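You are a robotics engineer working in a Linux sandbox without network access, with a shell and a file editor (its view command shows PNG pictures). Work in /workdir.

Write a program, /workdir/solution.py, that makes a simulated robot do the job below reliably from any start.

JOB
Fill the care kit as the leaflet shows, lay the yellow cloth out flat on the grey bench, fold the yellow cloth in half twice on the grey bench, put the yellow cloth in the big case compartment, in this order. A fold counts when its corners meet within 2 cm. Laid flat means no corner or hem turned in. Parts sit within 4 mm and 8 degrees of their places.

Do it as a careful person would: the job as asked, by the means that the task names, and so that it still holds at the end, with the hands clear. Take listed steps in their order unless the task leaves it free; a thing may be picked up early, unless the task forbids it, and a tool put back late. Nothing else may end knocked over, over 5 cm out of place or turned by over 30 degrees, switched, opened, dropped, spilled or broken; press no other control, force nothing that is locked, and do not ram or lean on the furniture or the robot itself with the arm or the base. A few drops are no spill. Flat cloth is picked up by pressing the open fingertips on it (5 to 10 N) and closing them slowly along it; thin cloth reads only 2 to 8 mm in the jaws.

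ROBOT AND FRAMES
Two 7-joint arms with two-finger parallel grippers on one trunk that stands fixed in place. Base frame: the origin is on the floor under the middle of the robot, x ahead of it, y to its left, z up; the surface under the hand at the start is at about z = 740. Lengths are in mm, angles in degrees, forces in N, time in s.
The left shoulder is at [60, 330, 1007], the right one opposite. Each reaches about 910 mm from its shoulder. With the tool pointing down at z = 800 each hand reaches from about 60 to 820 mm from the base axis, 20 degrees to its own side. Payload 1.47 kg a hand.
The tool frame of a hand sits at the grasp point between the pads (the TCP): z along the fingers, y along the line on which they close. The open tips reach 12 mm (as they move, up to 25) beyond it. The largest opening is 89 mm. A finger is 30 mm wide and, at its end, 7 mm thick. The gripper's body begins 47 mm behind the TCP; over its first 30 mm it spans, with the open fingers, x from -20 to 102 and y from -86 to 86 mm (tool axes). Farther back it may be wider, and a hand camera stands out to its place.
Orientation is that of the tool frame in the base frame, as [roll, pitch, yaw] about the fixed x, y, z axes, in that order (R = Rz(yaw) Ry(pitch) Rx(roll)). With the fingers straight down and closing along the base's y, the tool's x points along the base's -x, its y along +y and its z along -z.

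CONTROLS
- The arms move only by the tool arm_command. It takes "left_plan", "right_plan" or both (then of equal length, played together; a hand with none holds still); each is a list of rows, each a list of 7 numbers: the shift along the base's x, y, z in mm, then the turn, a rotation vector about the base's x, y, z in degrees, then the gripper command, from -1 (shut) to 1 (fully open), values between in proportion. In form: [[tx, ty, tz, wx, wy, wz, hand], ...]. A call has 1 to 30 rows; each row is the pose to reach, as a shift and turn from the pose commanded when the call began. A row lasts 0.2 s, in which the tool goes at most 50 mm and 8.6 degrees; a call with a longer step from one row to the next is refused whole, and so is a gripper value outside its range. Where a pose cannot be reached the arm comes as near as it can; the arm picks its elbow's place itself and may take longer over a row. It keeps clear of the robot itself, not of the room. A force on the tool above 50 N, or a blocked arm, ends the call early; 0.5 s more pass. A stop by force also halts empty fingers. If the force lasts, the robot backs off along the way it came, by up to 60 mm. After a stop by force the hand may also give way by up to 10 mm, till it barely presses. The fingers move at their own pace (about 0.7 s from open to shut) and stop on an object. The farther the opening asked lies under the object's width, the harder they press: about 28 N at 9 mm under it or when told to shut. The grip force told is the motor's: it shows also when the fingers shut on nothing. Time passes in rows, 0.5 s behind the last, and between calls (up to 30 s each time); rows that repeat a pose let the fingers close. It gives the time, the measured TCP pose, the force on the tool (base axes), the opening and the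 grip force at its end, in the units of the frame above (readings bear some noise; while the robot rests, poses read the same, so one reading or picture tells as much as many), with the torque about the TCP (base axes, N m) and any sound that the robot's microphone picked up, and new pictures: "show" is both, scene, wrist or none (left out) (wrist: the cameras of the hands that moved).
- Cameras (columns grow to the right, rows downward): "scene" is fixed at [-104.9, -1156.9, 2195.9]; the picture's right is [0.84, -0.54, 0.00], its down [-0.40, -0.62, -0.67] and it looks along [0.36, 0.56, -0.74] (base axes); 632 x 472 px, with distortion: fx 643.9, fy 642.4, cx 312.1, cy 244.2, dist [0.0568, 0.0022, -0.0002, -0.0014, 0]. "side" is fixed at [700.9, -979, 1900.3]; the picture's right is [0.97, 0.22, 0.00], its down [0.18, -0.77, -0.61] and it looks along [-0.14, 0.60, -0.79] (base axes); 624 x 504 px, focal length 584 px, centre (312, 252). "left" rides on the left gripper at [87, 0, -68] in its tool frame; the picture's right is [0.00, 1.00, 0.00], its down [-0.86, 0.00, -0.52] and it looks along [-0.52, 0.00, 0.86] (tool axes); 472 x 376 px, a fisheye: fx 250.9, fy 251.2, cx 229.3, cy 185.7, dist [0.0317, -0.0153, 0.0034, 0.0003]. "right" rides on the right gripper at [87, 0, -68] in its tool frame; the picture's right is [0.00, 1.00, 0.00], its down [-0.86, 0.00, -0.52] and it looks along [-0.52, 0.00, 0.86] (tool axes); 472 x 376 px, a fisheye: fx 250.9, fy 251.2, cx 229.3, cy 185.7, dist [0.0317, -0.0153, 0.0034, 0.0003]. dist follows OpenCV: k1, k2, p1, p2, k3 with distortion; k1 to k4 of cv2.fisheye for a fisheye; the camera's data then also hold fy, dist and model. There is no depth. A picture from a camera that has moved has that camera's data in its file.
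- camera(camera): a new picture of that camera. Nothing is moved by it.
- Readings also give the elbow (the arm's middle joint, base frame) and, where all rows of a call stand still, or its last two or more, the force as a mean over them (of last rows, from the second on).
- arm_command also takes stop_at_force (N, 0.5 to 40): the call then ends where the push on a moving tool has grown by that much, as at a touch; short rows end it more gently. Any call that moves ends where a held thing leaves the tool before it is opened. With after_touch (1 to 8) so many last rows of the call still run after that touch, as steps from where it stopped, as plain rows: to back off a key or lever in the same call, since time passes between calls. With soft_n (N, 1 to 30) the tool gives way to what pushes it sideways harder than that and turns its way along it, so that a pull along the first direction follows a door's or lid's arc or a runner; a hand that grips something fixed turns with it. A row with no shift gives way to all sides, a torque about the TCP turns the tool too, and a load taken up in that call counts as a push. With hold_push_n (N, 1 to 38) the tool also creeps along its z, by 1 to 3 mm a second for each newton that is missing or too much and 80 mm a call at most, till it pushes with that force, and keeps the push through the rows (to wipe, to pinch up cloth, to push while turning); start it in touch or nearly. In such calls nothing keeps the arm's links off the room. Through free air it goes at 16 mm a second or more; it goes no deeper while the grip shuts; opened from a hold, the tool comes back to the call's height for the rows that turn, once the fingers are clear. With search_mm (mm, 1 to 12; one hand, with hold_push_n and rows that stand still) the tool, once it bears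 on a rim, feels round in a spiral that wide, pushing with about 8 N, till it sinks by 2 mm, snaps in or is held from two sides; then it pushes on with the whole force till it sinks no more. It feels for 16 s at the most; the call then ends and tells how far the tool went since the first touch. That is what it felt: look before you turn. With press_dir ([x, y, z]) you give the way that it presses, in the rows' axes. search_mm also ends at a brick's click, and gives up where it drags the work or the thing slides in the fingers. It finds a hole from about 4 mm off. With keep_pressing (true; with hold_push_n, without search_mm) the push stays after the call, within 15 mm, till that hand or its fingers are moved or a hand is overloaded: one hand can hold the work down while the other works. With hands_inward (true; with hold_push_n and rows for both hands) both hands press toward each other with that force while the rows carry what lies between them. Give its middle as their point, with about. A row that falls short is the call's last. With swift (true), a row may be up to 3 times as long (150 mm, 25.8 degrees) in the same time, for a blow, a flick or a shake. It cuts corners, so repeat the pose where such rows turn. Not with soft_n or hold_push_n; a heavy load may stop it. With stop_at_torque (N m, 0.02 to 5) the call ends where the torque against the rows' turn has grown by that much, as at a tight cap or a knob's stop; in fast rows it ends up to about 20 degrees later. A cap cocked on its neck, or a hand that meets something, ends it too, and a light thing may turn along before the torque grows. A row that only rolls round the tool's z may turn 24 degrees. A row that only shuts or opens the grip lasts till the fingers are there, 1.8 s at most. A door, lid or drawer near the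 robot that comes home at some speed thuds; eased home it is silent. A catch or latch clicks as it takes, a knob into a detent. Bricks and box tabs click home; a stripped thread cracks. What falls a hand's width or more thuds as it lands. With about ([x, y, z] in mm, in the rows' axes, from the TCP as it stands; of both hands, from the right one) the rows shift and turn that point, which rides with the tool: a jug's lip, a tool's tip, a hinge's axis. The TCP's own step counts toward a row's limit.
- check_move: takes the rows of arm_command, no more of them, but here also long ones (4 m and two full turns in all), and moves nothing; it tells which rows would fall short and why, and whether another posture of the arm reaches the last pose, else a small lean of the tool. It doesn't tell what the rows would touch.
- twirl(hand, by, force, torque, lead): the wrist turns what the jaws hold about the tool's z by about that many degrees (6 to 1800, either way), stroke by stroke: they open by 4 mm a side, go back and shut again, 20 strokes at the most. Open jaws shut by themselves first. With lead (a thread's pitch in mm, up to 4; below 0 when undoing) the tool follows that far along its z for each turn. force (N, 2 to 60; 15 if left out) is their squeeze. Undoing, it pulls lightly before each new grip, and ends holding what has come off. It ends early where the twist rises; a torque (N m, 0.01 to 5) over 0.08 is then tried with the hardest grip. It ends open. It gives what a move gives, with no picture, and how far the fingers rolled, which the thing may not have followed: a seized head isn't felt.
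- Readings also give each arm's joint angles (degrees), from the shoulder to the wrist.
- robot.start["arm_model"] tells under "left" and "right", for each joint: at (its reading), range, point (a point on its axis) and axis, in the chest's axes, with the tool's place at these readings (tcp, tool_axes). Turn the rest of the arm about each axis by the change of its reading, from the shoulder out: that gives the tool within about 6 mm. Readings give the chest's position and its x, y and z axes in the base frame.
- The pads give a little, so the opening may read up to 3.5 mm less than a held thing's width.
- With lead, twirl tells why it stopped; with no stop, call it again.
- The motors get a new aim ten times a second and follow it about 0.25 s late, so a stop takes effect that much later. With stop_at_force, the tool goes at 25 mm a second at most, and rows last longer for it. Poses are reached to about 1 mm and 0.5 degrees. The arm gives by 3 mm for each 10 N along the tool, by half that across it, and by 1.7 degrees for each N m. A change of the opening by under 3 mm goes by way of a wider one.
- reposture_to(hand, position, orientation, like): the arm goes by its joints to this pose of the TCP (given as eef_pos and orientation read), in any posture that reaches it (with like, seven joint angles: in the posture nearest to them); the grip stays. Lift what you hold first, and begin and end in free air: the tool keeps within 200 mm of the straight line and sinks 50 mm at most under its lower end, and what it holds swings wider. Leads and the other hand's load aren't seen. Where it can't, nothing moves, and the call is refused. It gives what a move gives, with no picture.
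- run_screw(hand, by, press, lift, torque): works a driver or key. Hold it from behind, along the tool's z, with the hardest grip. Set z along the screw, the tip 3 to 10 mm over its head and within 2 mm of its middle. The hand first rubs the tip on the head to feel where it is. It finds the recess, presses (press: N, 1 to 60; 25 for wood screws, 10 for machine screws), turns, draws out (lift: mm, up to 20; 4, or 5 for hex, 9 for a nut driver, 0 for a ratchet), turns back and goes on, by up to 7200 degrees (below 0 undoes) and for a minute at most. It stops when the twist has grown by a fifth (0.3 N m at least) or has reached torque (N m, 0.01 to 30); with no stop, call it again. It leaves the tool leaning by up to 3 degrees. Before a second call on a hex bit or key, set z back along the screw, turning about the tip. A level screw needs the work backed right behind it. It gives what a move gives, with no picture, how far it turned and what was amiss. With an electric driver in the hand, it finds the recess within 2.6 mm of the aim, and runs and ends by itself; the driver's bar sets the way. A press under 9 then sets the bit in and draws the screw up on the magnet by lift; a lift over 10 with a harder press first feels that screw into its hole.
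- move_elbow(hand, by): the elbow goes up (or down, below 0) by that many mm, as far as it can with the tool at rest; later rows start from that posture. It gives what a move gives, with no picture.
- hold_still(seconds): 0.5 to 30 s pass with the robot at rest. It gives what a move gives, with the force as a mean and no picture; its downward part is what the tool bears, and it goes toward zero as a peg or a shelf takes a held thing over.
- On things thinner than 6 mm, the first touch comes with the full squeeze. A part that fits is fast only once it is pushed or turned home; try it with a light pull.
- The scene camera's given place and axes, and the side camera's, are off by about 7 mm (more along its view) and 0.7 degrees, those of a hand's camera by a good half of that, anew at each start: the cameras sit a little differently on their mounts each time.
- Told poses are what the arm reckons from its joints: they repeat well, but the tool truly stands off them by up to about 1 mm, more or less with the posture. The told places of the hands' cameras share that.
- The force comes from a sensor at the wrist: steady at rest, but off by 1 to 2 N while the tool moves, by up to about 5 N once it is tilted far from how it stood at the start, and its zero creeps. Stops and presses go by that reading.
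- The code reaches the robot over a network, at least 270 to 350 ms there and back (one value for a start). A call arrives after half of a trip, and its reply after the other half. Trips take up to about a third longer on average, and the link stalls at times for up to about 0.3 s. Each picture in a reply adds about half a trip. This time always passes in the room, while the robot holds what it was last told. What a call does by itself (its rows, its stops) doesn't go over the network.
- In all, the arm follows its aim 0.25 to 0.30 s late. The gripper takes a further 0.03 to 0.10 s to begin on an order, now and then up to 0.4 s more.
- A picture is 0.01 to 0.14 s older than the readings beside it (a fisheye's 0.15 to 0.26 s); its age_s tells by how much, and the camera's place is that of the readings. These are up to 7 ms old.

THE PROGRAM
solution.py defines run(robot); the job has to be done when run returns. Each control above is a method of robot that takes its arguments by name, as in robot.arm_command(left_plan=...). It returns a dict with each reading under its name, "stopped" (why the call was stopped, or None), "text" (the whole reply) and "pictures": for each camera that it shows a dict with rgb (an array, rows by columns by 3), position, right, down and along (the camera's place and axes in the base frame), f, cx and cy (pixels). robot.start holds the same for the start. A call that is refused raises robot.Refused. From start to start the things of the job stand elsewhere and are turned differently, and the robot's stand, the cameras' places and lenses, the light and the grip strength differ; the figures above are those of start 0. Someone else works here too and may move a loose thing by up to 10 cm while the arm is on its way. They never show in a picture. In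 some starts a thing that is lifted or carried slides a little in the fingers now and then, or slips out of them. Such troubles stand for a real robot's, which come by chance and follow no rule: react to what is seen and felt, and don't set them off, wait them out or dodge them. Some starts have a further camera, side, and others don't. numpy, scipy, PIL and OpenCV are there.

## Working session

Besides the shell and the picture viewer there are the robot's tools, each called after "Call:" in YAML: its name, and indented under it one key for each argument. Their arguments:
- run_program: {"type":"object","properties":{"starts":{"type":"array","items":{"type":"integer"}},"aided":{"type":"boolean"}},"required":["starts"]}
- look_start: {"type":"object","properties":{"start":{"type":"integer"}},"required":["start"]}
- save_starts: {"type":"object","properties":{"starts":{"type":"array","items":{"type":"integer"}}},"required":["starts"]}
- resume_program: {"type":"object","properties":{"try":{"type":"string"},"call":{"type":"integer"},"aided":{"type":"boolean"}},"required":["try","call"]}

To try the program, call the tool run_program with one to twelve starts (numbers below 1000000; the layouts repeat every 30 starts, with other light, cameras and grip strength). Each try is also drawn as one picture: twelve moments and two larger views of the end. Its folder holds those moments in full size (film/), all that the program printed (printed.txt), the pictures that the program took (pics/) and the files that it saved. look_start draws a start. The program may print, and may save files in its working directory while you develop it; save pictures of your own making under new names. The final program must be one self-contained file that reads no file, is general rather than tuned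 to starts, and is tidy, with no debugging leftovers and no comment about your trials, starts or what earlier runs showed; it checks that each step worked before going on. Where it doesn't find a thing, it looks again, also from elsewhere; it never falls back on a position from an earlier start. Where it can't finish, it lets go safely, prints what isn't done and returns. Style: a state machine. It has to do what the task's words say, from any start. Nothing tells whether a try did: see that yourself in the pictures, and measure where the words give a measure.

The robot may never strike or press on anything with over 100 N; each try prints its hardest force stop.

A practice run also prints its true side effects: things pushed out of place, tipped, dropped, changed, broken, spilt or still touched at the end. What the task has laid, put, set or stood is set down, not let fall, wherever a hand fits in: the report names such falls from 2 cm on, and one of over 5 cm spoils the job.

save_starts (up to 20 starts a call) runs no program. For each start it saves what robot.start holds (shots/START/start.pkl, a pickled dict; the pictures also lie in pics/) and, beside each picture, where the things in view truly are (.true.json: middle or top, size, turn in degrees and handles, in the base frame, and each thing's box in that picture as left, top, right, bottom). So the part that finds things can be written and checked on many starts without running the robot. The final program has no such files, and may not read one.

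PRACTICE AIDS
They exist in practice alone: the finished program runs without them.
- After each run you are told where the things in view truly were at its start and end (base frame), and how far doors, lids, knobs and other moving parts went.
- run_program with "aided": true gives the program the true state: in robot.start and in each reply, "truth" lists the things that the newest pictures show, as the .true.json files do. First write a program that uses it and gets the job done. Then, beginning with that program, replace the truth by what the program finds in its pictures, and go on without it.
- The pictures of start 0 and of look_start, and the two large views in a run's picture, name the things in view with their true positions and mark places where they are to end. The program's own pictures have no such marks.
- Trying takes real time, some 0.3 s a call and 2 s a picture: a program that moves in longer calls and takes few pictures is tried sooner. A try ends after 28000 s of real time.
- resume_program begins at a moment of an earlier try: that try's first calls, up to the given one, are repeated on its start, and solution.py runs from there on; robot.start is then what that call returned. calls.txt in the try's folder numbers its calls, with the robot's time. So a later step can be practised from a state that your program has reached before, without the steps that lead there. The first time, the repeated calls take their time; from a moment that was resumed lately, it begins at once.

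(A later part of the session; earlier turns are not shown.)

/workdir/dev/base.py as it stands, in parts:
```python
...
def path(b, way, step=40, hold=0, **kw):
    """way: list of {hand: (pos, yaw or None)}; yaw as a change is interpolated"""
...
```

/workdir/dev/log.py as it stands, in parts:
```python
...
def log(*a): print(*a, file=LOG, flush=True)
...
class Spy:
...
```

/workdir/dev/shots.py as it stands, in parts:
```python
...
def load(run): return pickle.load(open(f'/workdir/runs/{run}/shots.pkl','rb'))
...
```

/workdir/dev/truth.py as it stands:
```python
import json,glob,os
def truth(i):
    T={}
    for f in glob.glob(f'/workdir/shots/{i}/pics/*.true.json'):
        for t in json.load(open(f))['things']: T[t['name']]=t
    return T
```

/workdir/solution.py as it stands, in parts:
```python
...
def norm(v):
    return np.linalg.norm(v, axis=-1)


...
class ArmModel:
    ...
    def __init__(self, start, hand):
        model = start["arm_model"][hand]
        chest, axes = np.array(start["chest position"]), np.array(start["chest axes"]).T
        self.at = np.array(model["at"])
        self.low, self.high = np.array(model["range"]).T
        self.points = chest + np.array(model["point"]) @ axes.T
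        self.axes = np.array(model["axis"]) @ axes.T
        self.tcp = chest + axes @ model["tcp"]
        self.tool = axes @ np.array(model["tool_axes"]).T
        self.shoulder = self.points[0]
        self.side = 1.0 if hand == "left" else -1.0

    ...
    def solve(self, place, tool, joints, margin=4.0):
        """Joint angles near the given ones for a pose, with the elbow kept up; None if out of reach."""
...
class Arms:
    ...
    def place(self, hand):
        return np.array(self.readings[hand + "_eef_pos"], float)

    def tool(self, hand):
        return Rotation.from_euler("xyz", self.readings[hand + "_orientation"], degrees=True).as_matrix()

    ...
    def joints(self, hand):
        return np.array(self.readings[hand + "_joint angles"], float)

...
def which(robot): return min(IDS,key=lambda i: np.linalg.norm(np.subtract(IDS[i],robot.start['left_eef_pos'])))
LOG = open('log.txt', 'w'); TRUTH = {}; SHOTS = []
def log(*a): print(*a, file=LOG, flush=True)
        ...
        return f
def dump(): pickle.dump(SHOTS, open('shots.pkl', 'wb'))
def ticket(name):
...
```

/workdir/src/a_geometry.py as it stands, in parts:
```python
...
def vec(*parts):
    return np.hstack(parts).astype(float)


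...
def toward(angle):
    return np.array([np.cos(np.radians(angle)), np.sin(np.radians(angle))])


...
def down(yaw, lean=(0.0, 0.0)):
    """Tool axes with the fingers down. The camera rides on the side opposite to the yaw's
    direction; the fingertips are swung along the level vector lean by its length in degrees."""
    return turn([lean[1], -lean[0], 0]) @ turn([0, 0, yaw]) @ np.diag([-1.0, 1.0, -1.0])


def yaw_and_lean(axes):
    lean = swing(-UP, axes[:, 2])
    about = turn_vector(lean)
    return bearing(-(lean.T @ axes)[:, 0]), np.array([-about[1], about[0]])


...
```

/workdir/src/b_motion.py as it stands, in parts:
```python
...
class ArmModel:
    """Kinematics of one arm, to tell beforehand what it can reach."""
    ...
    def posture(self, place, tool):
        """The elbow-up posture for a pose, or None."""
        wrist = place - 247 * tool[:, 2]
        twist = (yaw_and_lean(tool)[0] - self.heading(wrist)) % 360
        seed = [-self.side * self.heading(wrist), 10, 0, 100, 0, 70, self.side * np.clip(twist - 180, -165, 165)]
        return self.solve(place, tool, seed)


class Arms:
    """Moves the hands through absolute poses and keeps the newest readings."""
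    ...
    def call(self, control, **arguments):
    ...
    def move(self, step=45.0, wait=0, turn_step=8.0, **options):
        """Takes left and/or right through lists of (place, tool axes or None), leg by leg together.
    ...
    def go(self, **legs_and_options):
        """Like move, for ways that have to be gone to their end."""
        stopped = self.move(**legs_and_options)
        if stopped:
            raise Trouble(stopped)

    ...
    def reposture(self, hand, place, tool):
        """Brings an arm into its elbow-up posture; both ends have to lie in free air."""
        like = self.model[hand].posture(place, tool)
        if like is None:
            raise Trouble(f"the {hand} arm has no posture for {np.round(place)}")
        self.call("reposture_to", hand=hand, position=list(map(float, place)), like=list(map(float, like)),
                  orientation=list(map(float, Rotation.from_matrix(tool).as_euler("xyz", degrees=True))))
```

View /workdir/v/a.png

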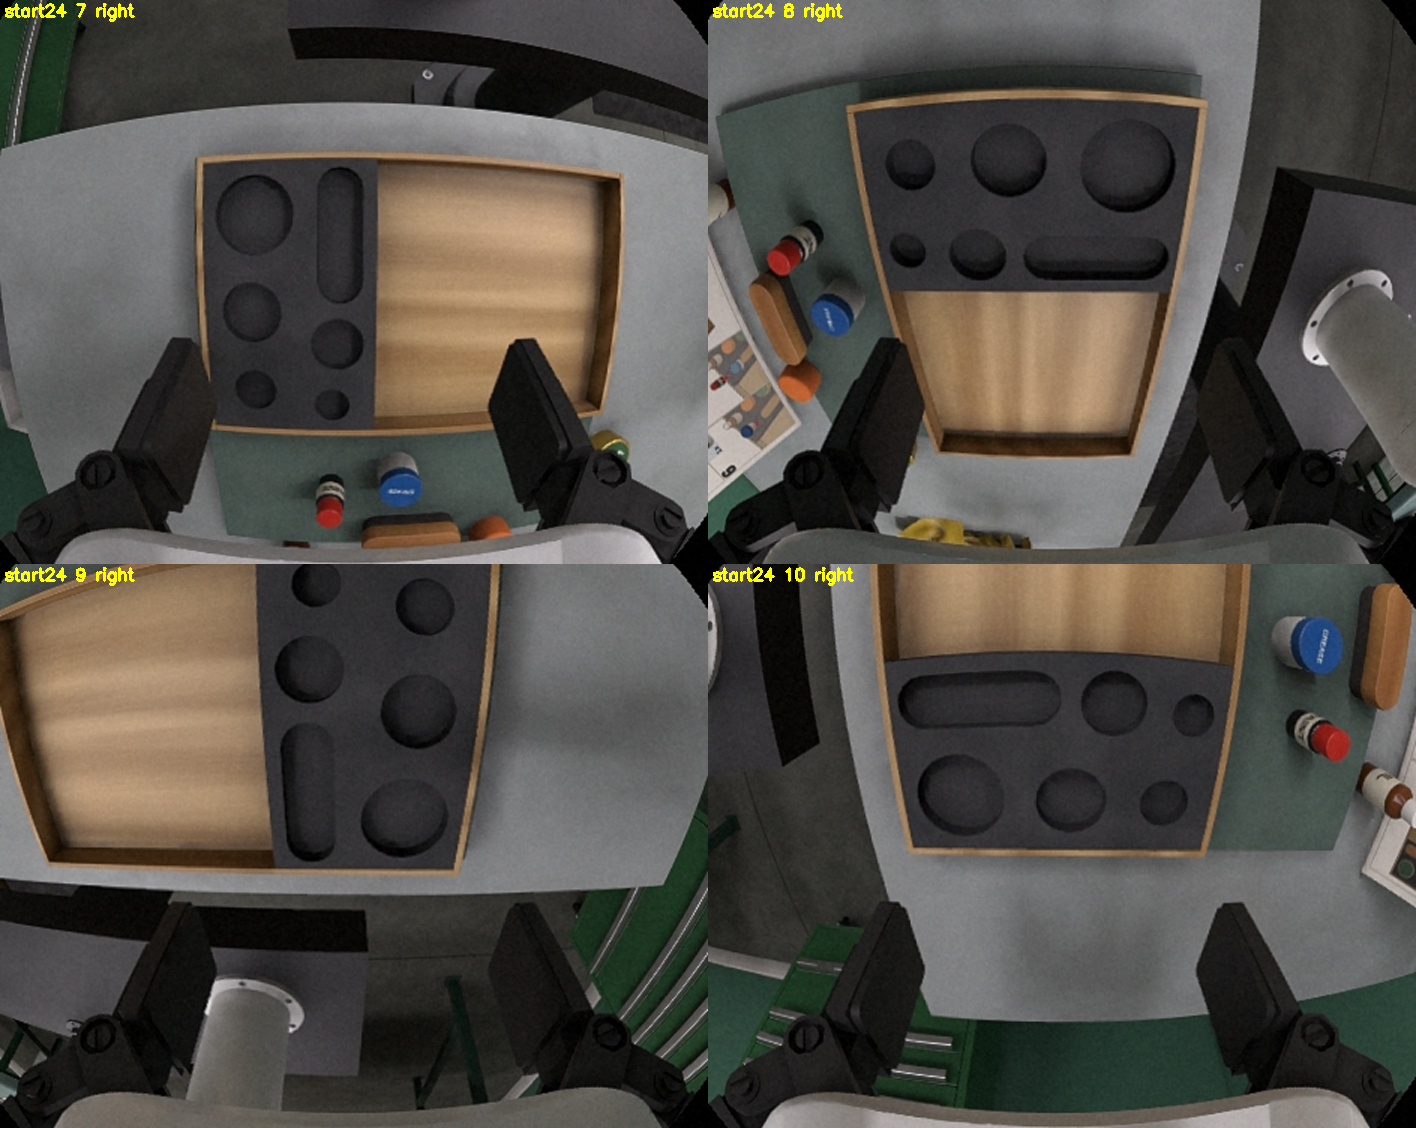

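```bash
cd /workdir; cat > dev/e20.py <<'EOF'
PARTS = ['wax tin', 'round sponge', 'oil bottle', 'saddle brush', 'grease tub', 'paint bottle']
def eye(a, hand, target, yaw, height, slant):
    """camera at that height over the target, looking at it 'slant' degrees off the vertical, toward yaw"""
    R = down(yaw, toward(yaw) * (slant - 31))
    cam = vec(target) + vec(-toward(yaw) * height * np.tan(np.radians(slant - 8)), height)
    return cam - R @ [87, 0, -68], R
def work(robot):
    a = Arms(Spy(robot))
    def shot(hand, pose, tag):
        ok = a.model[hand].posture(*pose) is not None
        st = a.move(**{hand: [pose]}, wait=1, show='wrist'); SHOTS[-1]['tag'] = tag; log('SHOT', tag, ok, st)
    a.go(left=[(vec(400, 330, 1050), None)])
    p, R = eye(a, 'right', (480, -330, 760), 0, 420, 16)
    a.reposture('right', p, R); a.call('hold_still', seconds=0.5); a.call('camera', camera='right'); SHOTS[-1]['tag'] = 'first'
    cx, cy = TRUTH['care kit case']['centre'][:2]
    shot('right', eye(a, 'right', (cx + 230, cy + 130, 760), 0, 300, 20), 'p0')
    shot('right', eye(a, 'right', (cx + 230, cy - 130, 760), 0, 300, 20), 'p1')
    shot('right', eye(a, 'right', (cx + 200, cy - 60, 760), 90, 300, 30), 'p2')
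    shot('right', eye(a, 'right', (cx, cy - 100, 782), 90, 190, 25), 'c0')
    shot('right', eye(a, 'right', (cx, cy - 100, 782), 180, 190, 25), 'c1')
    shot('right', eye(a, 'right', (cx, cy - 100, 782), 270, 190, 25), 'c2')
    shot('right', eye(a, 'right', (cx + 200, cy + 60, 760), 270, 300, 30), 'p3')
    for name in PARTS:
        c = np.array(TRUTH[name]['centre'])
        for k, yaw in enumerate((270, 330) if c[1] < cy else (300, 240)):
            shot('right', (vec(c[0] - 15, c[1], 900), down(yaw)) if k == 0 else eye(a, 'right', c, yaw if c[1] > cy else 30, 200, 31), f'{name}:{k}')
    shot('right', (vec(cx + 100, cy - 200, 1000), down(0)), 'away')
    shot('left', eye(a, 'left', (cx, cy + 20, 782), 270, 230, 45), 'l0')
    shot('left', eye(a, 'left', (cx, cy + 60, 782), 230, 300, 40), 'l1')
    shot('left', eye(a, 'left', (520, 270, 750), 0, 330, 20), 'h0')
    shot('left', eye(a, 'left', (520, 270, 750), 270, 330, 20), 'h1')
EOF
./mk e20
```

```text
(no output)
```

Call:
run_program:
  starts: [0,1,3,13,17,20,21,23,25,28,6,8]
  aided: true

```text
start 0: the program ran to its end; ended at 2 s after 1 calls; force stops 0; side effects: none; picture: runs/033_start0/film.png
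truly, at the start (base frame, mm): wax tin middle [499.0, -196.0, 760.0], turned 71.0 degrees; round sponge middle [502.0, -603.0, 761.0], turned -96.0 degrees; oil bottle middle [573.0, -247.0, 790.0], turned 93.0 degrees; grease tub middle [509.0, -367.0, 770.0], turned 22.0 degrees; paint bottle middle [597.0, -495.0, 777.0], turned 13.0 degrees; saddle brush middle [669.0, -324.0, 756.0], turned -92.0 degrees; yellow cloth middle [426.0, 172.0, 757.0], its own corners [[300.0, 163.0, 742.0], [402.0, 167.0, 741.0], [568.0, 227.0, 741.0], [397.0, 110.0, 741.0]], 26% lying open; grey bench top [585.0, -200.0, 740.0], turned -90.0 degrees; big case compartment top [343.0, -337.0, 757.0], turned -90.0 degrees; care kit work board middle [415.0, -400.0, 746.0], turned -90.0 degrees; care kit case middle [343.0, -400.0, 767.0], turned -90.0 degrees
truly, at the end (base frame, mm): wax tin middle [499.0, -196.0, 760.0], turned 71.0 degrees; round sponge middle [502.0, -603.0, 761.0], turned -96.0 degrees; oil bottle middle [573.0, -247.0, 790.0], turned 93.0 degrees; grease tub middle [509.0, -367.0, 770.0], turned 22.0 degrees; paint bottle middle [597.0, -495.0, 777.0], turned 13.0 degrees; saddle brush middle [669.0, -324.0, 756.0], turned -92.0 degrees; yellow cloth middle [426.0, 172.0, 757.0], its own corners [[300.0, 163.0, 742.0], [402.0, 167.0, 741.0], [568.0, 227.0, 741.0], [397.0, 110.0, 741.0]], 26% lying open; grey bench top [585.0, -200.0, 740.0], turned -90.0 degrees; big case compartment top [343.0, -337.0, 757.0], turned -90.0 degrees; care kit work board middle [415.0, -400.0, 746.0], turned -90.0 degrees; care kit case middle [343.0, -400.0, 767.0], turned -90.0 degrees

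start 1: the program ran to its end; ended at 2 s after 1 calls; force stops 0; side effects: none; picture: runs/033_start1/film.png
truly, at the start (base frame, mm): wax tin middle [666.0, -120.0, 765.0], turned 135.0 degrees; round sponge middle [628.0, -496.0, 763.0], turned -73.0 degrees; oil bottle middle [732.0, -401.0, 773.0], turned 121.0 degrees; grease tub middle [589.0, -260.0, 770.0], turned -153.0 degrees; paint bottle middle [686.0, -326.0, 777.0], turned -105.0 degrees; saddle brush middle [673.0, -247.0, 768.0], turned 124.0 degrees; yellow cloth middle [558.0, 264.0, 755.0], its own corners [[452.0, 201.0, 741.0], [540.0, 260.0, 741.0], [669.0, 381.0, 741.0], [609.0, 181.0, 741.0]], 27% lying open; grey bench top [685.0, -100.0, 740.0], turned -90.0 degrees; big case compartment top [443.0, -237.0, 757.0], turned -90.0 degrees; care kit case middle [443.0, -300.0, 767.0], turned -90.0 degrees
truly, at the end (base frame, mm): wax tin middle [666.0, -120.0, 765.0], turned 135.0 degrees; round sponge middle [628.0, -496.0, 763.0], turned -73.0 degrees; oil bottle middle [732.0, -401.0, 773.0], turned 121.0 degrees; grease tub middle [589.0, -260.0, 770.0], turned -153.0 degrees; paint bottle middle [686.0, -326.0, 777.0], turned -105.0 degrees; saddle brush middle [673.0, -247.0, 768.0], turned 124.0 degrees; yellow cloth middle [558.0, 264.0, 755.0], its own corners [[452.0, 201.0, 741.0], [540.0, 260.0, 741.0], [669.0, 381.0, 741.0], [609.0, 181.0, 741.0]], 27% lying open; grey bench top [685.0, -100.0, 740.0], turned -90.0 degrees; big case compartment top [443.0, -237.0, 757.0], turned -90.0 degrees; care kit case middle [443.0, -300.0, 767.0], turned -90.0 degrees

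start 3: the program ran to its end; ended at 3 s after 1 calls; force stops 0; side effects: none; picture: runs/033_start3/film.png
truly, at the start (base frame, mm): wax tin middle [533.0, -95.0, 765.0], turned 174.0 degrees; round sponge middle [491.0, -457.0, 755.0], turned -22.0 degrees; oil bottle middle [550.0, -432.0, 790.0], turned 93.0 degrees; grease tub middle [639.0, -154.0, 758.0], turned -89.0 degrees; paint bottle middle [477.0, -335.0, 777.0], turned 71.0 degrees; saddle brush middle [576.0, -334.0, 768.0], turned 103.0 degrees; yellow cloth middle [539.0, 314.0, 758.0], its own corners [[412.0, 306.0, 742.0], [515.0, 314.0, 741.0], [658.0, 398.0, 741.0], [546.0, 247.0, 741.0]], 25% lying open; grey bench top [585.0, -50.0, 740.0], turned -90.0 degrees; big case compartment top [343.0, -187.0, 757.0], turned -90.0 degrees; care kit work board middle [415.0, -250.0, 746.0], turned -90.0 degrees; care kit case middle [343.0, -250.0, 767.0], turned -90.0 degrees; care kit leaflet middle [766.0, -254.0, 873.0], turned -94.0 degrees
truly, at the end (base frame, mm): wax tin middle [533.0, -95.0, 765.0], turned 174.0 degrees; round sponge middle [491.0, -457.0, 755.0], turned -22.0 degrees; oil bottle middle [550.0, -432.0, 790.0], turned 93.0 degrees; grease tub middle [639.0, -154.0, 758.0], turned -89.0 degrees; paint bottle middle [477.0, -335.0, 777.0], turned 71.0 degrees; saddle brush middle [576.0, -334.0, 768.0], turned 103.0 degrees; yellow cloth middle [539.0, 314.0, 758.0], its own corners [[412.0, 306.0, 742.0], [515.0, 314.0, 741.0], [658.0, 398.0, 741.0], [546.0, 247.0, 741.0]], 25% lying open; grey bench top [585.0, -50.0, 740.0], turned -90.0 degrees; big case compartment top [343.0, -187.0, 757.0], turned -90.0 degrees; care kit work board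 middle [415.0, -250.0, 746.0], turned -90.0 degrees; care kit case middle [343.0, -250.0, 767.0], turned -90.0 degrees; care kit leaflet middle [766.0, -254.0, 873.0], turned -94.0 degrees

start 13: the program ran to its end; ended at 3 s after 1 calls; force stops 0; side effects: none; picture: runs/033_start13/film.png
truly, at the start (base frame, mm): wax tin middle [580.0, -214.0, 765.0], turned -155.0 degrees; round sponge middle [579.0, -560.0, 755.0], turned -27.0 degrees; oil bottle middle [540.0, -455.0, 790.0], turned -54.0 degrees; grease tub middle [501.0, -306.0, 770.0], turned 134.0 degrees; paint bottle middle [626.0, -478.0, 752.0], turned 88.0 degrees; saddle brush middle [578.0, -323.0, 768.0], turned -78.0 degrees; yellow cloth middle [520.0, 283.0, 762.0], its own corners [[404.0, 265.0, 741.0], [515.0, 280.0, 740.0], [612.0, 372.0, 741.0], [484.0, 254.0, 788.0]], 21% lying open; grey bench top [585.0, -150.0, 740.0], turned -90.0 degrees; big case compartment top [343.0, -287.0, 757.0], turned -90.0 degrees; care kit work board middle [415.0, -350.0, 746.0], turned -90.0 degrees; care kit leaflet middle [766.0, -364.0, 873.0], turned -87.0 degrees; care kit case middle [343.0, -350.0, 767.0], turned -90.0 degrees
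truly, at the end (base frame, mm): wax tin middle [580.0, -214.0, 765.0], turned -155.0 degrees; round sponge middle [579.0, -560.0, 755.0], turned -27.0 degrees; oil bottle middle [540.0, -455.0, 790.0], turned -54.0 degrees; grease tub middle [501.0, -306.0, 770.0], turned 134.0 degrees; paint bottle middle [626.0, -478.0, 752.0], turned 88.0 degrees; saddle brush middle [578.0, -323.0, 768.0], turned -78.0 degrees; yellow cloth middle [520.0, 283.0, 762.0], its own corners [[404.0, 265.0, 741.0], [515.0, 280.0, 740.0], [612.0, 372.0, 741.0], [484.0, 254.0, 788.0]], 21% lying open; grey bench top [585.0, -150.0, 740.0], turned -90.0 degrees; big case compartment top [343.0, -287.0, 757.0], turned -90.0 degrees; care kit work board middle [415.0, -350.0, 746.0], turned -90.0 degrees; care kit leaflet middle [766.0, -364.0, 873.0], turned -87.0 degrees; care kit case middle [343.0, -350.0, 767.0], turned -90.0 degrees

start 17: the program ran to its end; ended at 3 s after 1 calls; force stops 0; side effects: none; picture: runs/033_start17/film.png
truly, at the start (base frame, mm): wax tin middle [674.0, -247.0, 765.0], turned -115.0 degrees; round sponge middle [605.0, -153.0, 763.0], turned 177.0 degrees; oil bottle middle [743.0, -454.0, 755.0], turned 88.0 degrees; grease tub middle [617.0, -456.0, 770.0], turned -174.0 degrees; paint bottle middle [713.0, -516.0, 765.0], turned 32.0 degrees; saddle brush middle [673.0, -350.0, 768.0], turned -90.0 degrees; yellow cloth middle [568.0, 320.0, 757.0], its own corners [[445.0, 306.0, 742.0], [544.0, 290.0, 741.0], [659.0, 425.0, 741.0], [560.0, 258.0, 741.0]], 25% lying open; grey bench top [685.0, -150.0, 740.0], turned -90.0 degrees; big case compartment top [443.0, -287.0, 757.0], turned -90.0 degrees; care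 kit case middle [443.0, -350.0, 767.0], turned -90.0 degrees; care kit work board middle [515.0, -350.0, 746.0], turned -90.0 degrees; care kit leaflet middle [869.0, -337.0, 873.0], turned -84.0 degrees
truly, at the end (base frame, mm): wax tin middle [674.0, -247.0, 765.0], turned -115.0 degrees; round sponge middle [605.0, -153.0, 763.0], turned 177.0 degrees; oil bottle middle [743.0, -454.0, 755.0], turned 88.0 degrees; grease tub middle [617.0, -456.0, 770.0], turned -174.0 degrees; paint bottle middle [713.0, -516.0, 765.0], turned 32.0 degrees; saddle brush middle [673.0, -350.0, 768.0], turned -90.0 degrees; yellow cloth middle [568.0, 320.0, 757.0], its own corners [[445.0, 306.0, 742.0], [544.0, 290.0, 741.0], [659.0, 425.0, 741.0], [560.0, 258.0, 741.0]], 25% lying open; grey bench top [685.0, -150.0, 740.0], turned -90.0 degrees; big case compartment top [443.0, -287.0, 757.0], turned -90.0 degrees; care kit case middle [443.0, -350.0, 767.0], turned -90.0 degrees; care kit work board middle [515.0, -350.0, 746.0], turned -90.0 degrees; care kit leaflet middle [869.0, -337.0, 873.0], turned -84.0 degrees

start 20: the program ran to its end; ended at 2 s after 1 calls; force stops 0; side effects: none; picture: runs/033_start20/film.png
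truly, at the start (base frame, mm): wax tin middle [551.0, -145.0, 765.0], turned 41.0 degrees; round sponge middle [648.0, -159.0, 767.0], turned -23.0 degrees; oil bottle middle [708.0, -380.0, 755.0], turned -99.0 degrees; grease tub middle [550.0, -290.0, 770.0], turned -90.0 degrees; paint bottle middle [590.0, -379.0, 777.0], turned 33.0 degrees; saddle brush middle [634.0, -475.0, 755.0], turned 179.0 degrees; yellow cloth middle [576.0, 307.0, 758.0], its own corners [[466.0, 282.0, 741.0], [554.0, 315.0, 741.0], [694.0, 396.0, 741.0], [618.0, 220.0, 741.0]], 26% lying open; grey bench top [635.0, -50.0, 740.0], turned -90.0 degrees; big case compartment top [393.0, -187.0, 757.0], turned -90.0 degrees; care kit case middle [393.0, -250.0, 767.0], turned -90.0 degrees
truly, at the end (base frame, mm): wax tin middle [551.0, -145.0, 765.0], turned 41.0 degrees; round sponge middle [648.0, -159.0, 767.0], turned -23.0 degrees; oil bottle middle [708.0, -380.0, 755.0], turned -99.0 degrees; grease tub middle [550.0, -290.0, 770.0], turned -90.0 degrees; paint bottle middle [590.0, -379.0, 777.0], turned 33.0 degrees; saddle brush middle [634.0, -475.0, 755.0], turned 179.0 degrees; yellow cloth middle [576.0, 307.0, 758.0], its own corners [[466.0, 282.0, 741.0], [554.0, 315.0, 741.0], [694.0, 396.0, 741.0], [618.0, 220.0, 741.0]], 26% lying open; grey bench top [635.0, -50.0, 740.0], turned -90.0 degrees; big case compartment top [393.0, -187.0, 757.0], turned -90.0 degrees; care kit case middle [393.0, -250.0, 767.0], turned -90.0 degrees

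start 21: the program ran to its end; ended at 3 s after 1 calls; force stops 0; side effects: none; picture: runs/033_start21/film.png
truly, at the start (base frame, mm): wax tin middle [565.0, -175.0, 765.0], turned -90.0 degrees; round sponge middle [544.0, -83.0, 755.0], turned 103.0 degrees; oil bottle middle [633.0, -537.0, 755.0], turned -174.0 degrees; grease tub middle [542.0, -468.0, 770.0], turned 81.0 degrees; paint bottle middle [630.0, -166.0, 777.0], turned -107.0 degrees; saddle brush middle [577.0, -234.0, 768.0], turned 179.0 degrees; yellow cloth middle [513.0, 282.0, 760.0], its own corners [[418.0, 224.0, 741.0], [502.0, 265.0, 740.0], [571.0, 411.0, 741.0], [509.0, 238.0, 750.0]], 18% lying open; grey bench top [635.0, -100.0, 740.0], turned -90.0 degrees; big case compartment top [393.0, -237.0, 757.0], turned -90.0 degrees; care kit case middle [393.0, -300.0, 767.0], turned -90.0 degrees; care kit work board middle [465.0, -300.0, 746.0], turned -90.0 degrees
truly, at the end (base frame, mm): wax tin middle [565.0, -175.0, 765.0], turned -90.0 degrees; round sponge middle [544.0, -83.0, 755.0], turned 103.0 degrees; oil bottle middle [633.0, -537.0, 755.0], turned -174.0 degrees; grease tub middle [542.0, -468.0, 770.0], turned 81.0 degrees; paint bottle middle [630.0, -166.0, 777.0], turned -107.0 degrees; saddle brush middle [577.0, -234.0, 768.0], turned 179.0 degrees; yellow cloth middle [513.0, 282.0, 760.0], its own corners [[418.0, 224.0, 741.0], [502.0, 265.0, 740.0], [571.0, 411.0, 741.0], [509.0, 238.0, 750.0]], 18% lying open; grey bench top [635.0, -100.0, 740.0], turned -90.0 degrees; big case compartment top [393.0, -237.0, 757.0], turned -90.0 degrees; care kit case middle [393.0, -300.0, 767.0], turned -90.0 degrees; care kit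 work board middle [465.0, -300.0, 746.0], turned -90.0 degrees

start 23: the program ran to its end; ended at 2 s after 1 calls; force stops 0; side effects: none; picture: runs/033_start23/film.png
truly, at the start (base frame, mm): wax tin middle [593.0, -128.0, 765.0], turned -11.0 degrees; round sponge middle [639.0, -399.0, 767.0], turned -136.0 degrees; oil bottle middle [633.0, -472.0, 778.0], turned 104.0 degrees; grease tub middle [584.0, -292.0, 770.0], turned 70.0 degrees; paint bottle middle [546.0, -466.0, 752.0], turned 2.0 degrees; saddle brush middle [695.0, -293.0, 755.0], turned -73.0 degrees; yellow cloth middle [495.0, 354.0, 758.0], its own corners [[384.0, 356.0, 741.0], [470.0, 332.0, 741.0], [641.0, 418.0, 741.0], [455.0, 268.0, 741.0]], 29% lying open; grey bench top [635.0, -50.0, 740.0], turned -90.0 degrees; big case compartment top [393.0, -187.0, 757.0], turned -90.0 degrees
truly, at the end (base frame, mm): wax tin middle [593.0, -128.0, 765.0], turned -11.0 degrees; round sponge middle [639.0, -399.0, 767.0], turned -136.0 degrees; oil bottle middle [633.0, -472.0, 778.0], turned 104.0 degrees; grease tub middle [584.0, -292.0, 770.0], turned 70.0 degrees; paint bottle middle [546.0, -466.0, 752.0], turned 2.0 degrees; saddle brush middle [695.0, -293.0, 755.0], turned -73.0 degrees; yellow cloth middle [495.0, 354.0, 758.0], its own corners [[384.0, 356.0, 741.0], [470.0, 332.0, 741.0], [641.0, 418.0, 741.0], [455.0, 268.0, 741.0]], 29% lying open; grey bench top [635.0, -50.0, 740.0], turned -90.0 degrees; big case compartment top [393.0, -187.0, 757.0], turned -90.0 degrees

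start 25: the program ran to its end; ended at 2 s after 1 calls; force stops 0; side effects: none; picture: runs/033_start25/film.png
truly, at the start (base frame, mm): wax tin middle [499.0, -96.0, 765.0], turned -166.0 degrees; round sponge middle [505.0, -210.0, 767.0], turned -90.0 degrees; oil bottle middle [576.0, -479.0, 778.0], turned -178.0 degrees; grease tub middle [585.0, -157.0, 770.0], turned 63.0 degrees; paint bottle middle [506.0, -463.0, 752.0], turned 174.0 degrees; saddle brush middle [621.0, -265.0, 756.0], turned -85.0 degrees; yellow cloth middle [459.0, 304.0, 759.0], its own corners [[354.0, 242.0, 741.0], [439.0, 294.0, 741.0], [529.0, 440.0, 741.0], [490.0, 216.0, 741.0]], 29% lying open; grey bench top [585.0, -50.0, 740.0], turned -90.0 degrees; big case compartment top [343.0, -187.0, 757.0], turned -90.0 degrees; care kit work board middle [415.0, -250.0, 746.0], turned -90.0 degrees; care kit case middle [343.0, -250.0, 767.0], turned -90.0 degrees; care kit leaflet middle [758.0, -267.0, 873.0], turned -92.0 degrees
truly, at the end (base frame, mm): wax tin middle [499.0, -96.0, 765.0], turned -166.0 degrees; round sponge middle [505.0, -210.0, 767.0], turned -90.0 degrees; oil bottle middle [576.0, -479.0, 778.0], turned -178.0 degrees; grease tub middle [585.0, -157.0, 770.0], turned 63.0 degrees; paint bottle middle [506.0, -463.0, 752.0], turned 174.0 degrees; saddle brush middle [621.0, -265.0, 756.0], turned -85.0 degrees; yellow cloth middle [459.0, 304.0, 759.0], its own corners [[354.0, 242.0, 741.0], [439.0, 294.0, 741.0], [529.0, 440.0, 741.0], [490.0, 216.0, 741.0]], 29% lying open; grey bench top [585.0, -50.0, 740.0], turned -90.0 degrees; big case compartment top [343.0, -187.0, 757.0], turned -90.0 degrees; care kit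 work board middle [415.0, -250.0, 746.0], turned -90.0 degrees; care kit case middle [343.0, -250.0, 767.0], turned -90.0 degrees; care kit leaflet middle [758.0, -267.0, 873.0], turned -92.0 degrees

start 28: the program ran to its end; ended at 2 s after 1 calls; force stops 0; side effects: none; picture: runs/033_start28/film.png
truly, at the start (base frame, mm): wax tin middle [562.0, -142.0, 759.0], turned -173.0 degrees; round sponge middle [602.0, -478.0, 767.0], turned -128.0 degrees; oil bottle middle [666.0, -449.0, 778.0], turned 90.0 degrees; grease tub middle [594.0, -577.0, 758.0], turned -177.0 degrees; paint bottle middle [623.0, -216.0, 777.0], turned -176.0 degrees; saddle brush middle [573.0, -285.0, 768.0], turned 143.0 degrees; yellow cloth middle [508.0, 189.0, 762.0], its own corners [[404.0, 135.0, 741.0], [491.0, 179.0, 741.0], [611.0, 309.0, 741.0], [506.0, 127.0, 748.0]], 25% lying open; grey bench top [635.0, -150.0, 740.0], turned -90.0 degrees; big case compartment top [393.0, -287.0, 757.0], turned -90.0 degrees; care kit case middle [393.0, -350.0, 767.0], turned -90.0 degrees
truly, at the end (base frame, mm): wax tin middle [562.0, -142.0, 759.0], turned -173.0 degrees; round sponge middle [602.0, -478.0, 767.0], turned -128.0 degrees; oil bottle middle [666.0, -449.0, 778.0], turned 90.0 degrees; grease tub middle [594.0, -577.0, 758.0], turned -177.0 degrees; paint bottle middle [623.0, -216.0, 777.0], turned -176.0 degrees; saddle brush middle [573.0, -285.0, 768.0], turned 143.0 degrees; yellow cloth middle [508.0, 189.0, 762.0], its own corners [[404.0, 135.0, 741.0], [491.0, 179.0, 741.0], [611.0, 309.0, 741.0], [506.0, 127.0, 748.0]], 25% lying open; grey bench top [635.0, -150.0, 740.0], turned -90.0 degrees; big case compartment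 top [393.0, -287.0, 757.0], turned -90.0 degrees; care kit case middle [393.0, -350.0, 767.0], turned -90.0 degrees

start 6: the program ran to its end; ended at 3 s after 1 calls; force stops 0; side effects: none; picture: runs/033_start6/film.png
truly, at the start (base frame, mm): wax tin middle [528.0, -167.0, 765.0], turned 108.0 degrees; round sponge middle [522.0, -251.0, 767.0], turned -178.0 degrees; oil bottle middle [486.0, -462.0, 790.0], turned 59.0 degrees; grease tub middle [581.0, -248.0, 770.0], turned 63.0 degrees; paint bottle middle [591.0, -313.0, 777.0], turned -32.0 degrees; saddle brush middle [577.0, -424.0, 768.0], turned -14.0 degrees; yellow cloth middle [458.0, 273.0, 758.0], its own corners [[339.0, 258.0, 741.0], [446.0, 262.0, 741.0], [582.0, 349.0, 741.0], [474.0, 198.0, 741.0]], 24% lying open; grey bench top [585.0, -150.0, 740.0], turned -90.0 degrees; big case compartment top [343.0, -287.0, 757.0], turned -90.0 degrees; care kit work board middle [415.0, -350.0, 746.0], turned -90.0 degrees; care kit case middle [343.0, -350.0, 767.0], turned -90.0 degrees
truly, at the end (base frame, mm): wax tin middle [528.0, -167.0, 765.0], turned 108.0 degrees; round sponge middle [522.0, -251.0, 767.0], turned -178.0 degrees; oil bottle middle [486.0, -462.0, 790.0], turned 59.0 degrees; grease tub middle [581.0, -248.0, 770.0], turned 63.0 degrees; paint bottle middle [591.0, -313.0, 777.0], turned -32.0 degrees; saddle brush middle [577.0, -424.0, 768.0], turned -14.0 degrees; yellow cloth middle [458.0, 273.0, 758.0], its own corners [[339.0, 258.0, 741.0], [446.0, 262.0, 741.0], [582.0, 349.0, 741.0], [474.0, 198.0, 741.0]], 24% lying open; grey bench top [585.0, -150.0, 740.0], turned -90.0 degrees; big case compartment top [343.0,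 -287.0, 757.0], turned -90.0 degrees; care kit work board middle [415.0, -350.0, 746.0], turned -90.0 degrees; care kit case middle [343.0, -350.0, 767.0], turned -90.0 degrees

start 8: the program ran to its end; ended at 2 s after 1 calls; force stops 0; side effects: none; picture: runs/033_start8/film.png
truly, at the start (base frame, mm): wax tin middle [686.0, -68.0, 765.0], turned -92.0 degrees; round sponge middle [600.0, -298.0, 767.0], turned 11.0 degrees; oil bottle middle [624.0, -371.0, 790.0], turned 21.0 degrees; grease tub middle [631.0, 6.0, 763.0], turned -131.0 degrees; paint bottle middle [706.0, -410.0, 765.0], turned 83.0 degrees; saddle brush middle [673.0, -200.0, 768.0], turned -90.0 degrees; yellow cloth middle [552.0, 353.0, 755.0], its own corners [[439.0, 361.0, 741.0], [529.0, 346.0, 741.0], [670.0, 416.0, 741.0], [541.0, 265.0, 741.0]], 26% lying open; grey bench top [685.0, 0.0, 740.0], turned -90.0 degrees; big case compartment top [443.0, -137.0, 757.0], turned -90.0 degrees
truly, at the end (base frame, mm): wax tin middle [686.0, -68.0, 765.0], turned -92.0 degrees; round sponge middle [600.0, -298.0, 767.0], turned 11.0 degrees; oil bottle middle [624.0, -371.0, 790.0], turned 21.0 degrees; grease tub middle [631.0, 6.0, 763.0], turned -131.0 degrees; paint bottle middle [706.0, -410.0, 765.0], turned 83.0 degrees; saddle brush middle [673.0, -200.0, 768.0], turned -90.0 degrees; yellow cloth middle [552.0, 353.0, 755.0], its own corners [[439.0, 361.0, 741.0], [529.0, 346.0, 741.0], [670.0, 416.0, 741.0], [541.0, 265.0, 741.0]], 26% lying open; grey bench top [685.0, 0.0, 740.0], turned -90.0 degrees; big case compartment top [443.0, -137.0, 757.0], turned -90.0 degrees
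```

```bash
cd /workdir; cat runs/033_start0/log.txt; cat > /tmp/t.py <<'EOF'
import pickle,sys
exec(open('/workdir/src/a_geometry.py').read()); exec(open('/workdir/src/b_motion.py').read())
np.set_printoptions(precision=1,suppress=True,linewidth=200)
st=pickle.load(open('/workdir/shots/0/start.pkl','rb'))
m=ArmModel(st,'right'); print(m.low,m.high); print(m.points); print(m.axes)
exec(open('/workdir/dev/e20.py').read())
p,R=eye(None,'right',(480,-330,760),0,420,16); print(p,R,yaw_and_lean(R))
for yaw in (0,10,20,45,90,-30,-60,180):
    p,R=eye(None,'right',(480,-330,760),yaw,420,16); print(yaw,p,m.posture(p,R))
EOF
python3 /tmp/t.py
```

```text
  #1 [2.2 r3] arm_com   L [399.7, 330.2, 1049.6] y0 j7 -172 w88.8 F[-0.5, -0.2, 0.1] 
TROUBLE the right arm has no posture for [ 487. -330. 1092.]
[-175. -116. -175.   -3. -175.  -95. -175.] [175. 118. 175. 181. 175. 178. 175.]
[[  60.2 -330.  1006.9]
 [  60.2 -330.  1006.9]
 [  13.9 -511.6 1232.1]
 [  56.6 -492.7 1256.1]
 [ 339.7 -288.4 1293.2]
 [ 339.7 -288.4 1293.2]
 [ 396.7 -237.9 1196.2]]
[[ 0.   0.   1. ]
 [-1.   0.2  0. ]
 [-0.2 -0.6  0.8]
 [-0.6  0.7  0.4]
 [ 0.7  0.7 -0.1]
 [-0.7  0.7 -0. ]
 [ 0.  -0.  -1. ]]
[ 487.4 -330.  1091.8] [[-1.   0.  -0.3]
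 [ 0.   1.   0. ]
 [ 0.3  0.  -1. ]] (np.float64(-0.0), array([-15.,   0.]))
0 [ 487.4 -330.  1091.8] None
10 [ 487.3 -328.7 1091.8] None
20 [ 487.  -327.5 1091.8] [  3.3   2.6  -0.3  91.6  -4.4 100.  162.8]
45 [ 485.2 -324.8 1091.8] [  7.   -0.5  -0.8  95.9  -9.4  96.3 141.2]
90 [ 480.  -322.6 1091.8] [ 11.1 -10.4  -1.6 108.4 -15.1  84.7 101.5]
-30 [ 486.4 -333.7 1091.8] [  -4.9    1.7    0.5   93.     6.5   98.8 -154.1]
-60 [ 483.7 -336.4 1091.8] [  -9.1   -3.3    1.2   99.5   11.9   93.  -128.2]
180 [ 472.6 -330.  1091.8] [ -0.  -25.   -0.  125.2  -0.   64.8  -0. ]
```

```bash
cd /workdir; cat > dev/mock.py <<'EOF'
"""Kinematic stand-in: python3 dev/mock.py START  (runs solution.py with truth and dummy pictures)"""
import pickle, sys, os, numpy as np, json, glob
sys.path.insert(0, '/workdir/dev')
from truth import truth
G = {}; exec(open('/workdir/solution.py').read().replace("open('log.txt', 'w')", "open('/tmp/mock_log.txt', 'w')").replace("open('shots.pkl'", "open('/tmp/shots.pkl'"), G)
from scipy.spatial.transform import Rotation
class Mock:
    class Refused(Exception): pass
    def __init__(s, i):
        s.start = pickle.load(open(f'/workdir/shots/{i}/start.pkl', 'rb')); s.T = truth(i)
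        b = s.T['big case compartment']['top']; s.T['care kit case'] = dict(name='care kit case', centre=[b[0], b[1] - 63, 767], yaw=-90, tilt=0)
        s.start['truth'] = list(s.T.values()); s.r = {k: v for k, v in s.start.items() if k not in ('pictures', 'arm_model')}
        s.m = {h: G['ArmModel'](s.start, h) for h in G['HANDS']}; s.rows = 0
    def reply(s, show=(), text=''):
        return dict(s.r, stopped=None, text=text, pictures={h: s.start['pictures'][h] for h in show})
    def put(s, h, p, R, q):
        s.r[h + '_eef_pos'] = [round(float(x), 1) for x in p]; s.r[h + '_orientation'] = list(Rotation.from_matrix(R).as_euler('xyz', degrees=True)); s.r[h + '_joint angles'] = list(q)
    def arm_command(s, show=None, **k):
        text = ''; moved = []
        for h in G['HANDS']:
            if h + '_plan' not in k: continue
            moved.append(h); rows = np.array(k[h + '_plan']); s.rows += len(rows)
            assert 1 <= len(rows) <= 30 and np.linalg.norm(np.diff(np.vstack([np.zeros(7), rows])[:, :3], axis=0), axis=1).max() <= 50
            p0 = np.array(s.r[h + '_eef_pos']); R0 = Rotation.from_euler('xyz', s.r[h + '_orientation'], degrees=True).as_matrix()
            for row in rows:
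                p, R = p0 + row[:3], G['turn'](row[3:6]) @ R0
                q = s.m[h].solve(p, R, s.r[h + '_joint angles'], 1)
                if q is None: text += f'{h} hand out of reach {p.round()} {G["yaw_and_lean"](R)}'; break
                s.put(h, p, R, q); s.r[h + '_width'] = (row[6] + 1) * 44.4
        return s.reply(moved if show else (), text)
    def reposture_to(s, hand, position, orientation, like):
        s.put(hand, position, Rotation.from_euler('xyz', orientation, degrees=True).as_matrix(), like); return s.reply()
    def hold_still(s, seconds): return s.reply()
    def camera(s, camera): return s.reply([camera])
for i in map(int, sys.argv[1:]):
    G['LOG'] = open('/tmp/mock_log.txt', 'w'); G['TRUTH'].clear(); m = Mock(i); G['run'](m)
    print(i, m.rows, [l.strip()[:110] for l in open('/tmp/mock_log.txt') if 'TROUBLE' in l or ('SHOT' in l and 'True None' not in l)])
EOF
cat > dev/e20.py <<'EOF'
PARTS = ['wax tin', 'round sponge', 'oil bottle', 'saddle brush', 'grease tub', 'paint bottle']
def eye(a, hand, target, yaw, height, slant):
    """camera at that height over the target, its axis 'slant' degrees off the vertical, toward yaw"""
    R = down(yaw, toward(yaw) * (slant - 31))
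    cam = vec(target) + vec(-toward(yaw) * height * np.tan(np.radians(slant - 8)), height)
    return cam - R @ [87, 0, -68], R
def work(robot):
    a = Arms(Spy(robot))
    def shot(hand, pose, tag):
        ok = a.model[hand].posture(*pose) is not None; st = 'skipped'
        if ok:
            st = a.move(**{hand: [pose]}, wait=1, show='wrist')
            if st: a.call('camera', camera=hand)
            SHOTS[-1]['tag'] = tag
        log('SHOT', tag, ok, st)
    a.go(left=[(vec(400, 330, 1050), None)])
    p, R = eye(a, 'right', (470, -360, 760), 90, 400, 20)
    a.reposture('right', p, R); a.call('hold_still', seconds=0.5); a.call('camera', camera='right'); SHOTS[-1]['tag'] = 'first'
    cx, cy = TRUTH['big case compartment']['top'][:2]; cy -= 63
    shot('right', eye(a, 'right', (cx, cy - 100, 782), 90, 190, 25), 'c0')
    shot('right', eye(a, 'right', (cx, cy - 100, 782), 180, 190, 25), 'c1')
    shot('right', eye(a, 'right', (cx, cy - 100, 782), 270, 190, 25), 'c2')
    shot('right', eye(a, 'right', (cx + 200, cy + 110, 760), 290, 290, 30), 'p0')
    shot('right', eye(a, 'right', (cx + 200, cy - 110, 760), 290, 290, 30), 'p1')
    shot('right', eye(a, 'right', (cx + 200, cy - 110, 760), 70, 290, 30), 'p2')
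    shot('right', eye(a, 'right', (cx + 200, cy + 110, 760), 70, 290, 30), 'p3')
    for k, yaw in enumerate((65, 295)):
        for name in PARTS:
            if name in TRUTH:
                c = np.array(TRUTH[name]['centre']); lean = vec(10, 0) * (c[0] > 680)
                shot('right', (vec(c[:2], 765) - down(yaw, lean)[:, 2] * (135 if k else 115), down(yaw, lean)), f'{name}:{k}')
    shot('right', (vec(cx + 100, cy - 200, 1000), down(270)), 'away')
    a.reposture('left', vec(450, 250, 1020), down(270))
    shot('left', eye(a, 'left', (cx, cy + 20, 782), 270, 230, 45), 'l0')
    shot('left', eye(a, 'left', (cx, cy + 60, 782), 230, 300, 40), 'l1')
    shot('left', eye(a, 'left', (520, 270, 750), 270, 330, 20), 'h0')
    shot('left', eye(a, 'left', (520, 270, 750), 90, 330, 20), 'h1')
EOF
./mk e20; python3 dev/mock.py $(seq 0 29)
```

```text
0 259 ['SHOT l1 False skipped']
1 242 []
2 241 ['SHOT l1 False skipped']
3 245 []
4 243 []
5 245 []
6 237 []
7 252 []
8 245 []
9 250 []
10 240 []
11 242 []
12 241 []
13 246 []
14 250 []
15 249 ['SHOT l1 False skipped']
16 241 []
17 233 ['SHOT l1 False skipped']
18 246 []
19 253 []
20 230 []
21 269 []
22 235 []
23 236 []
24 231 []
25 246 []
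26 227 []
27 243 ['SHOT l1 False skipped']
28 266 []
29 247 ['SHOT l1 False skipped']
```

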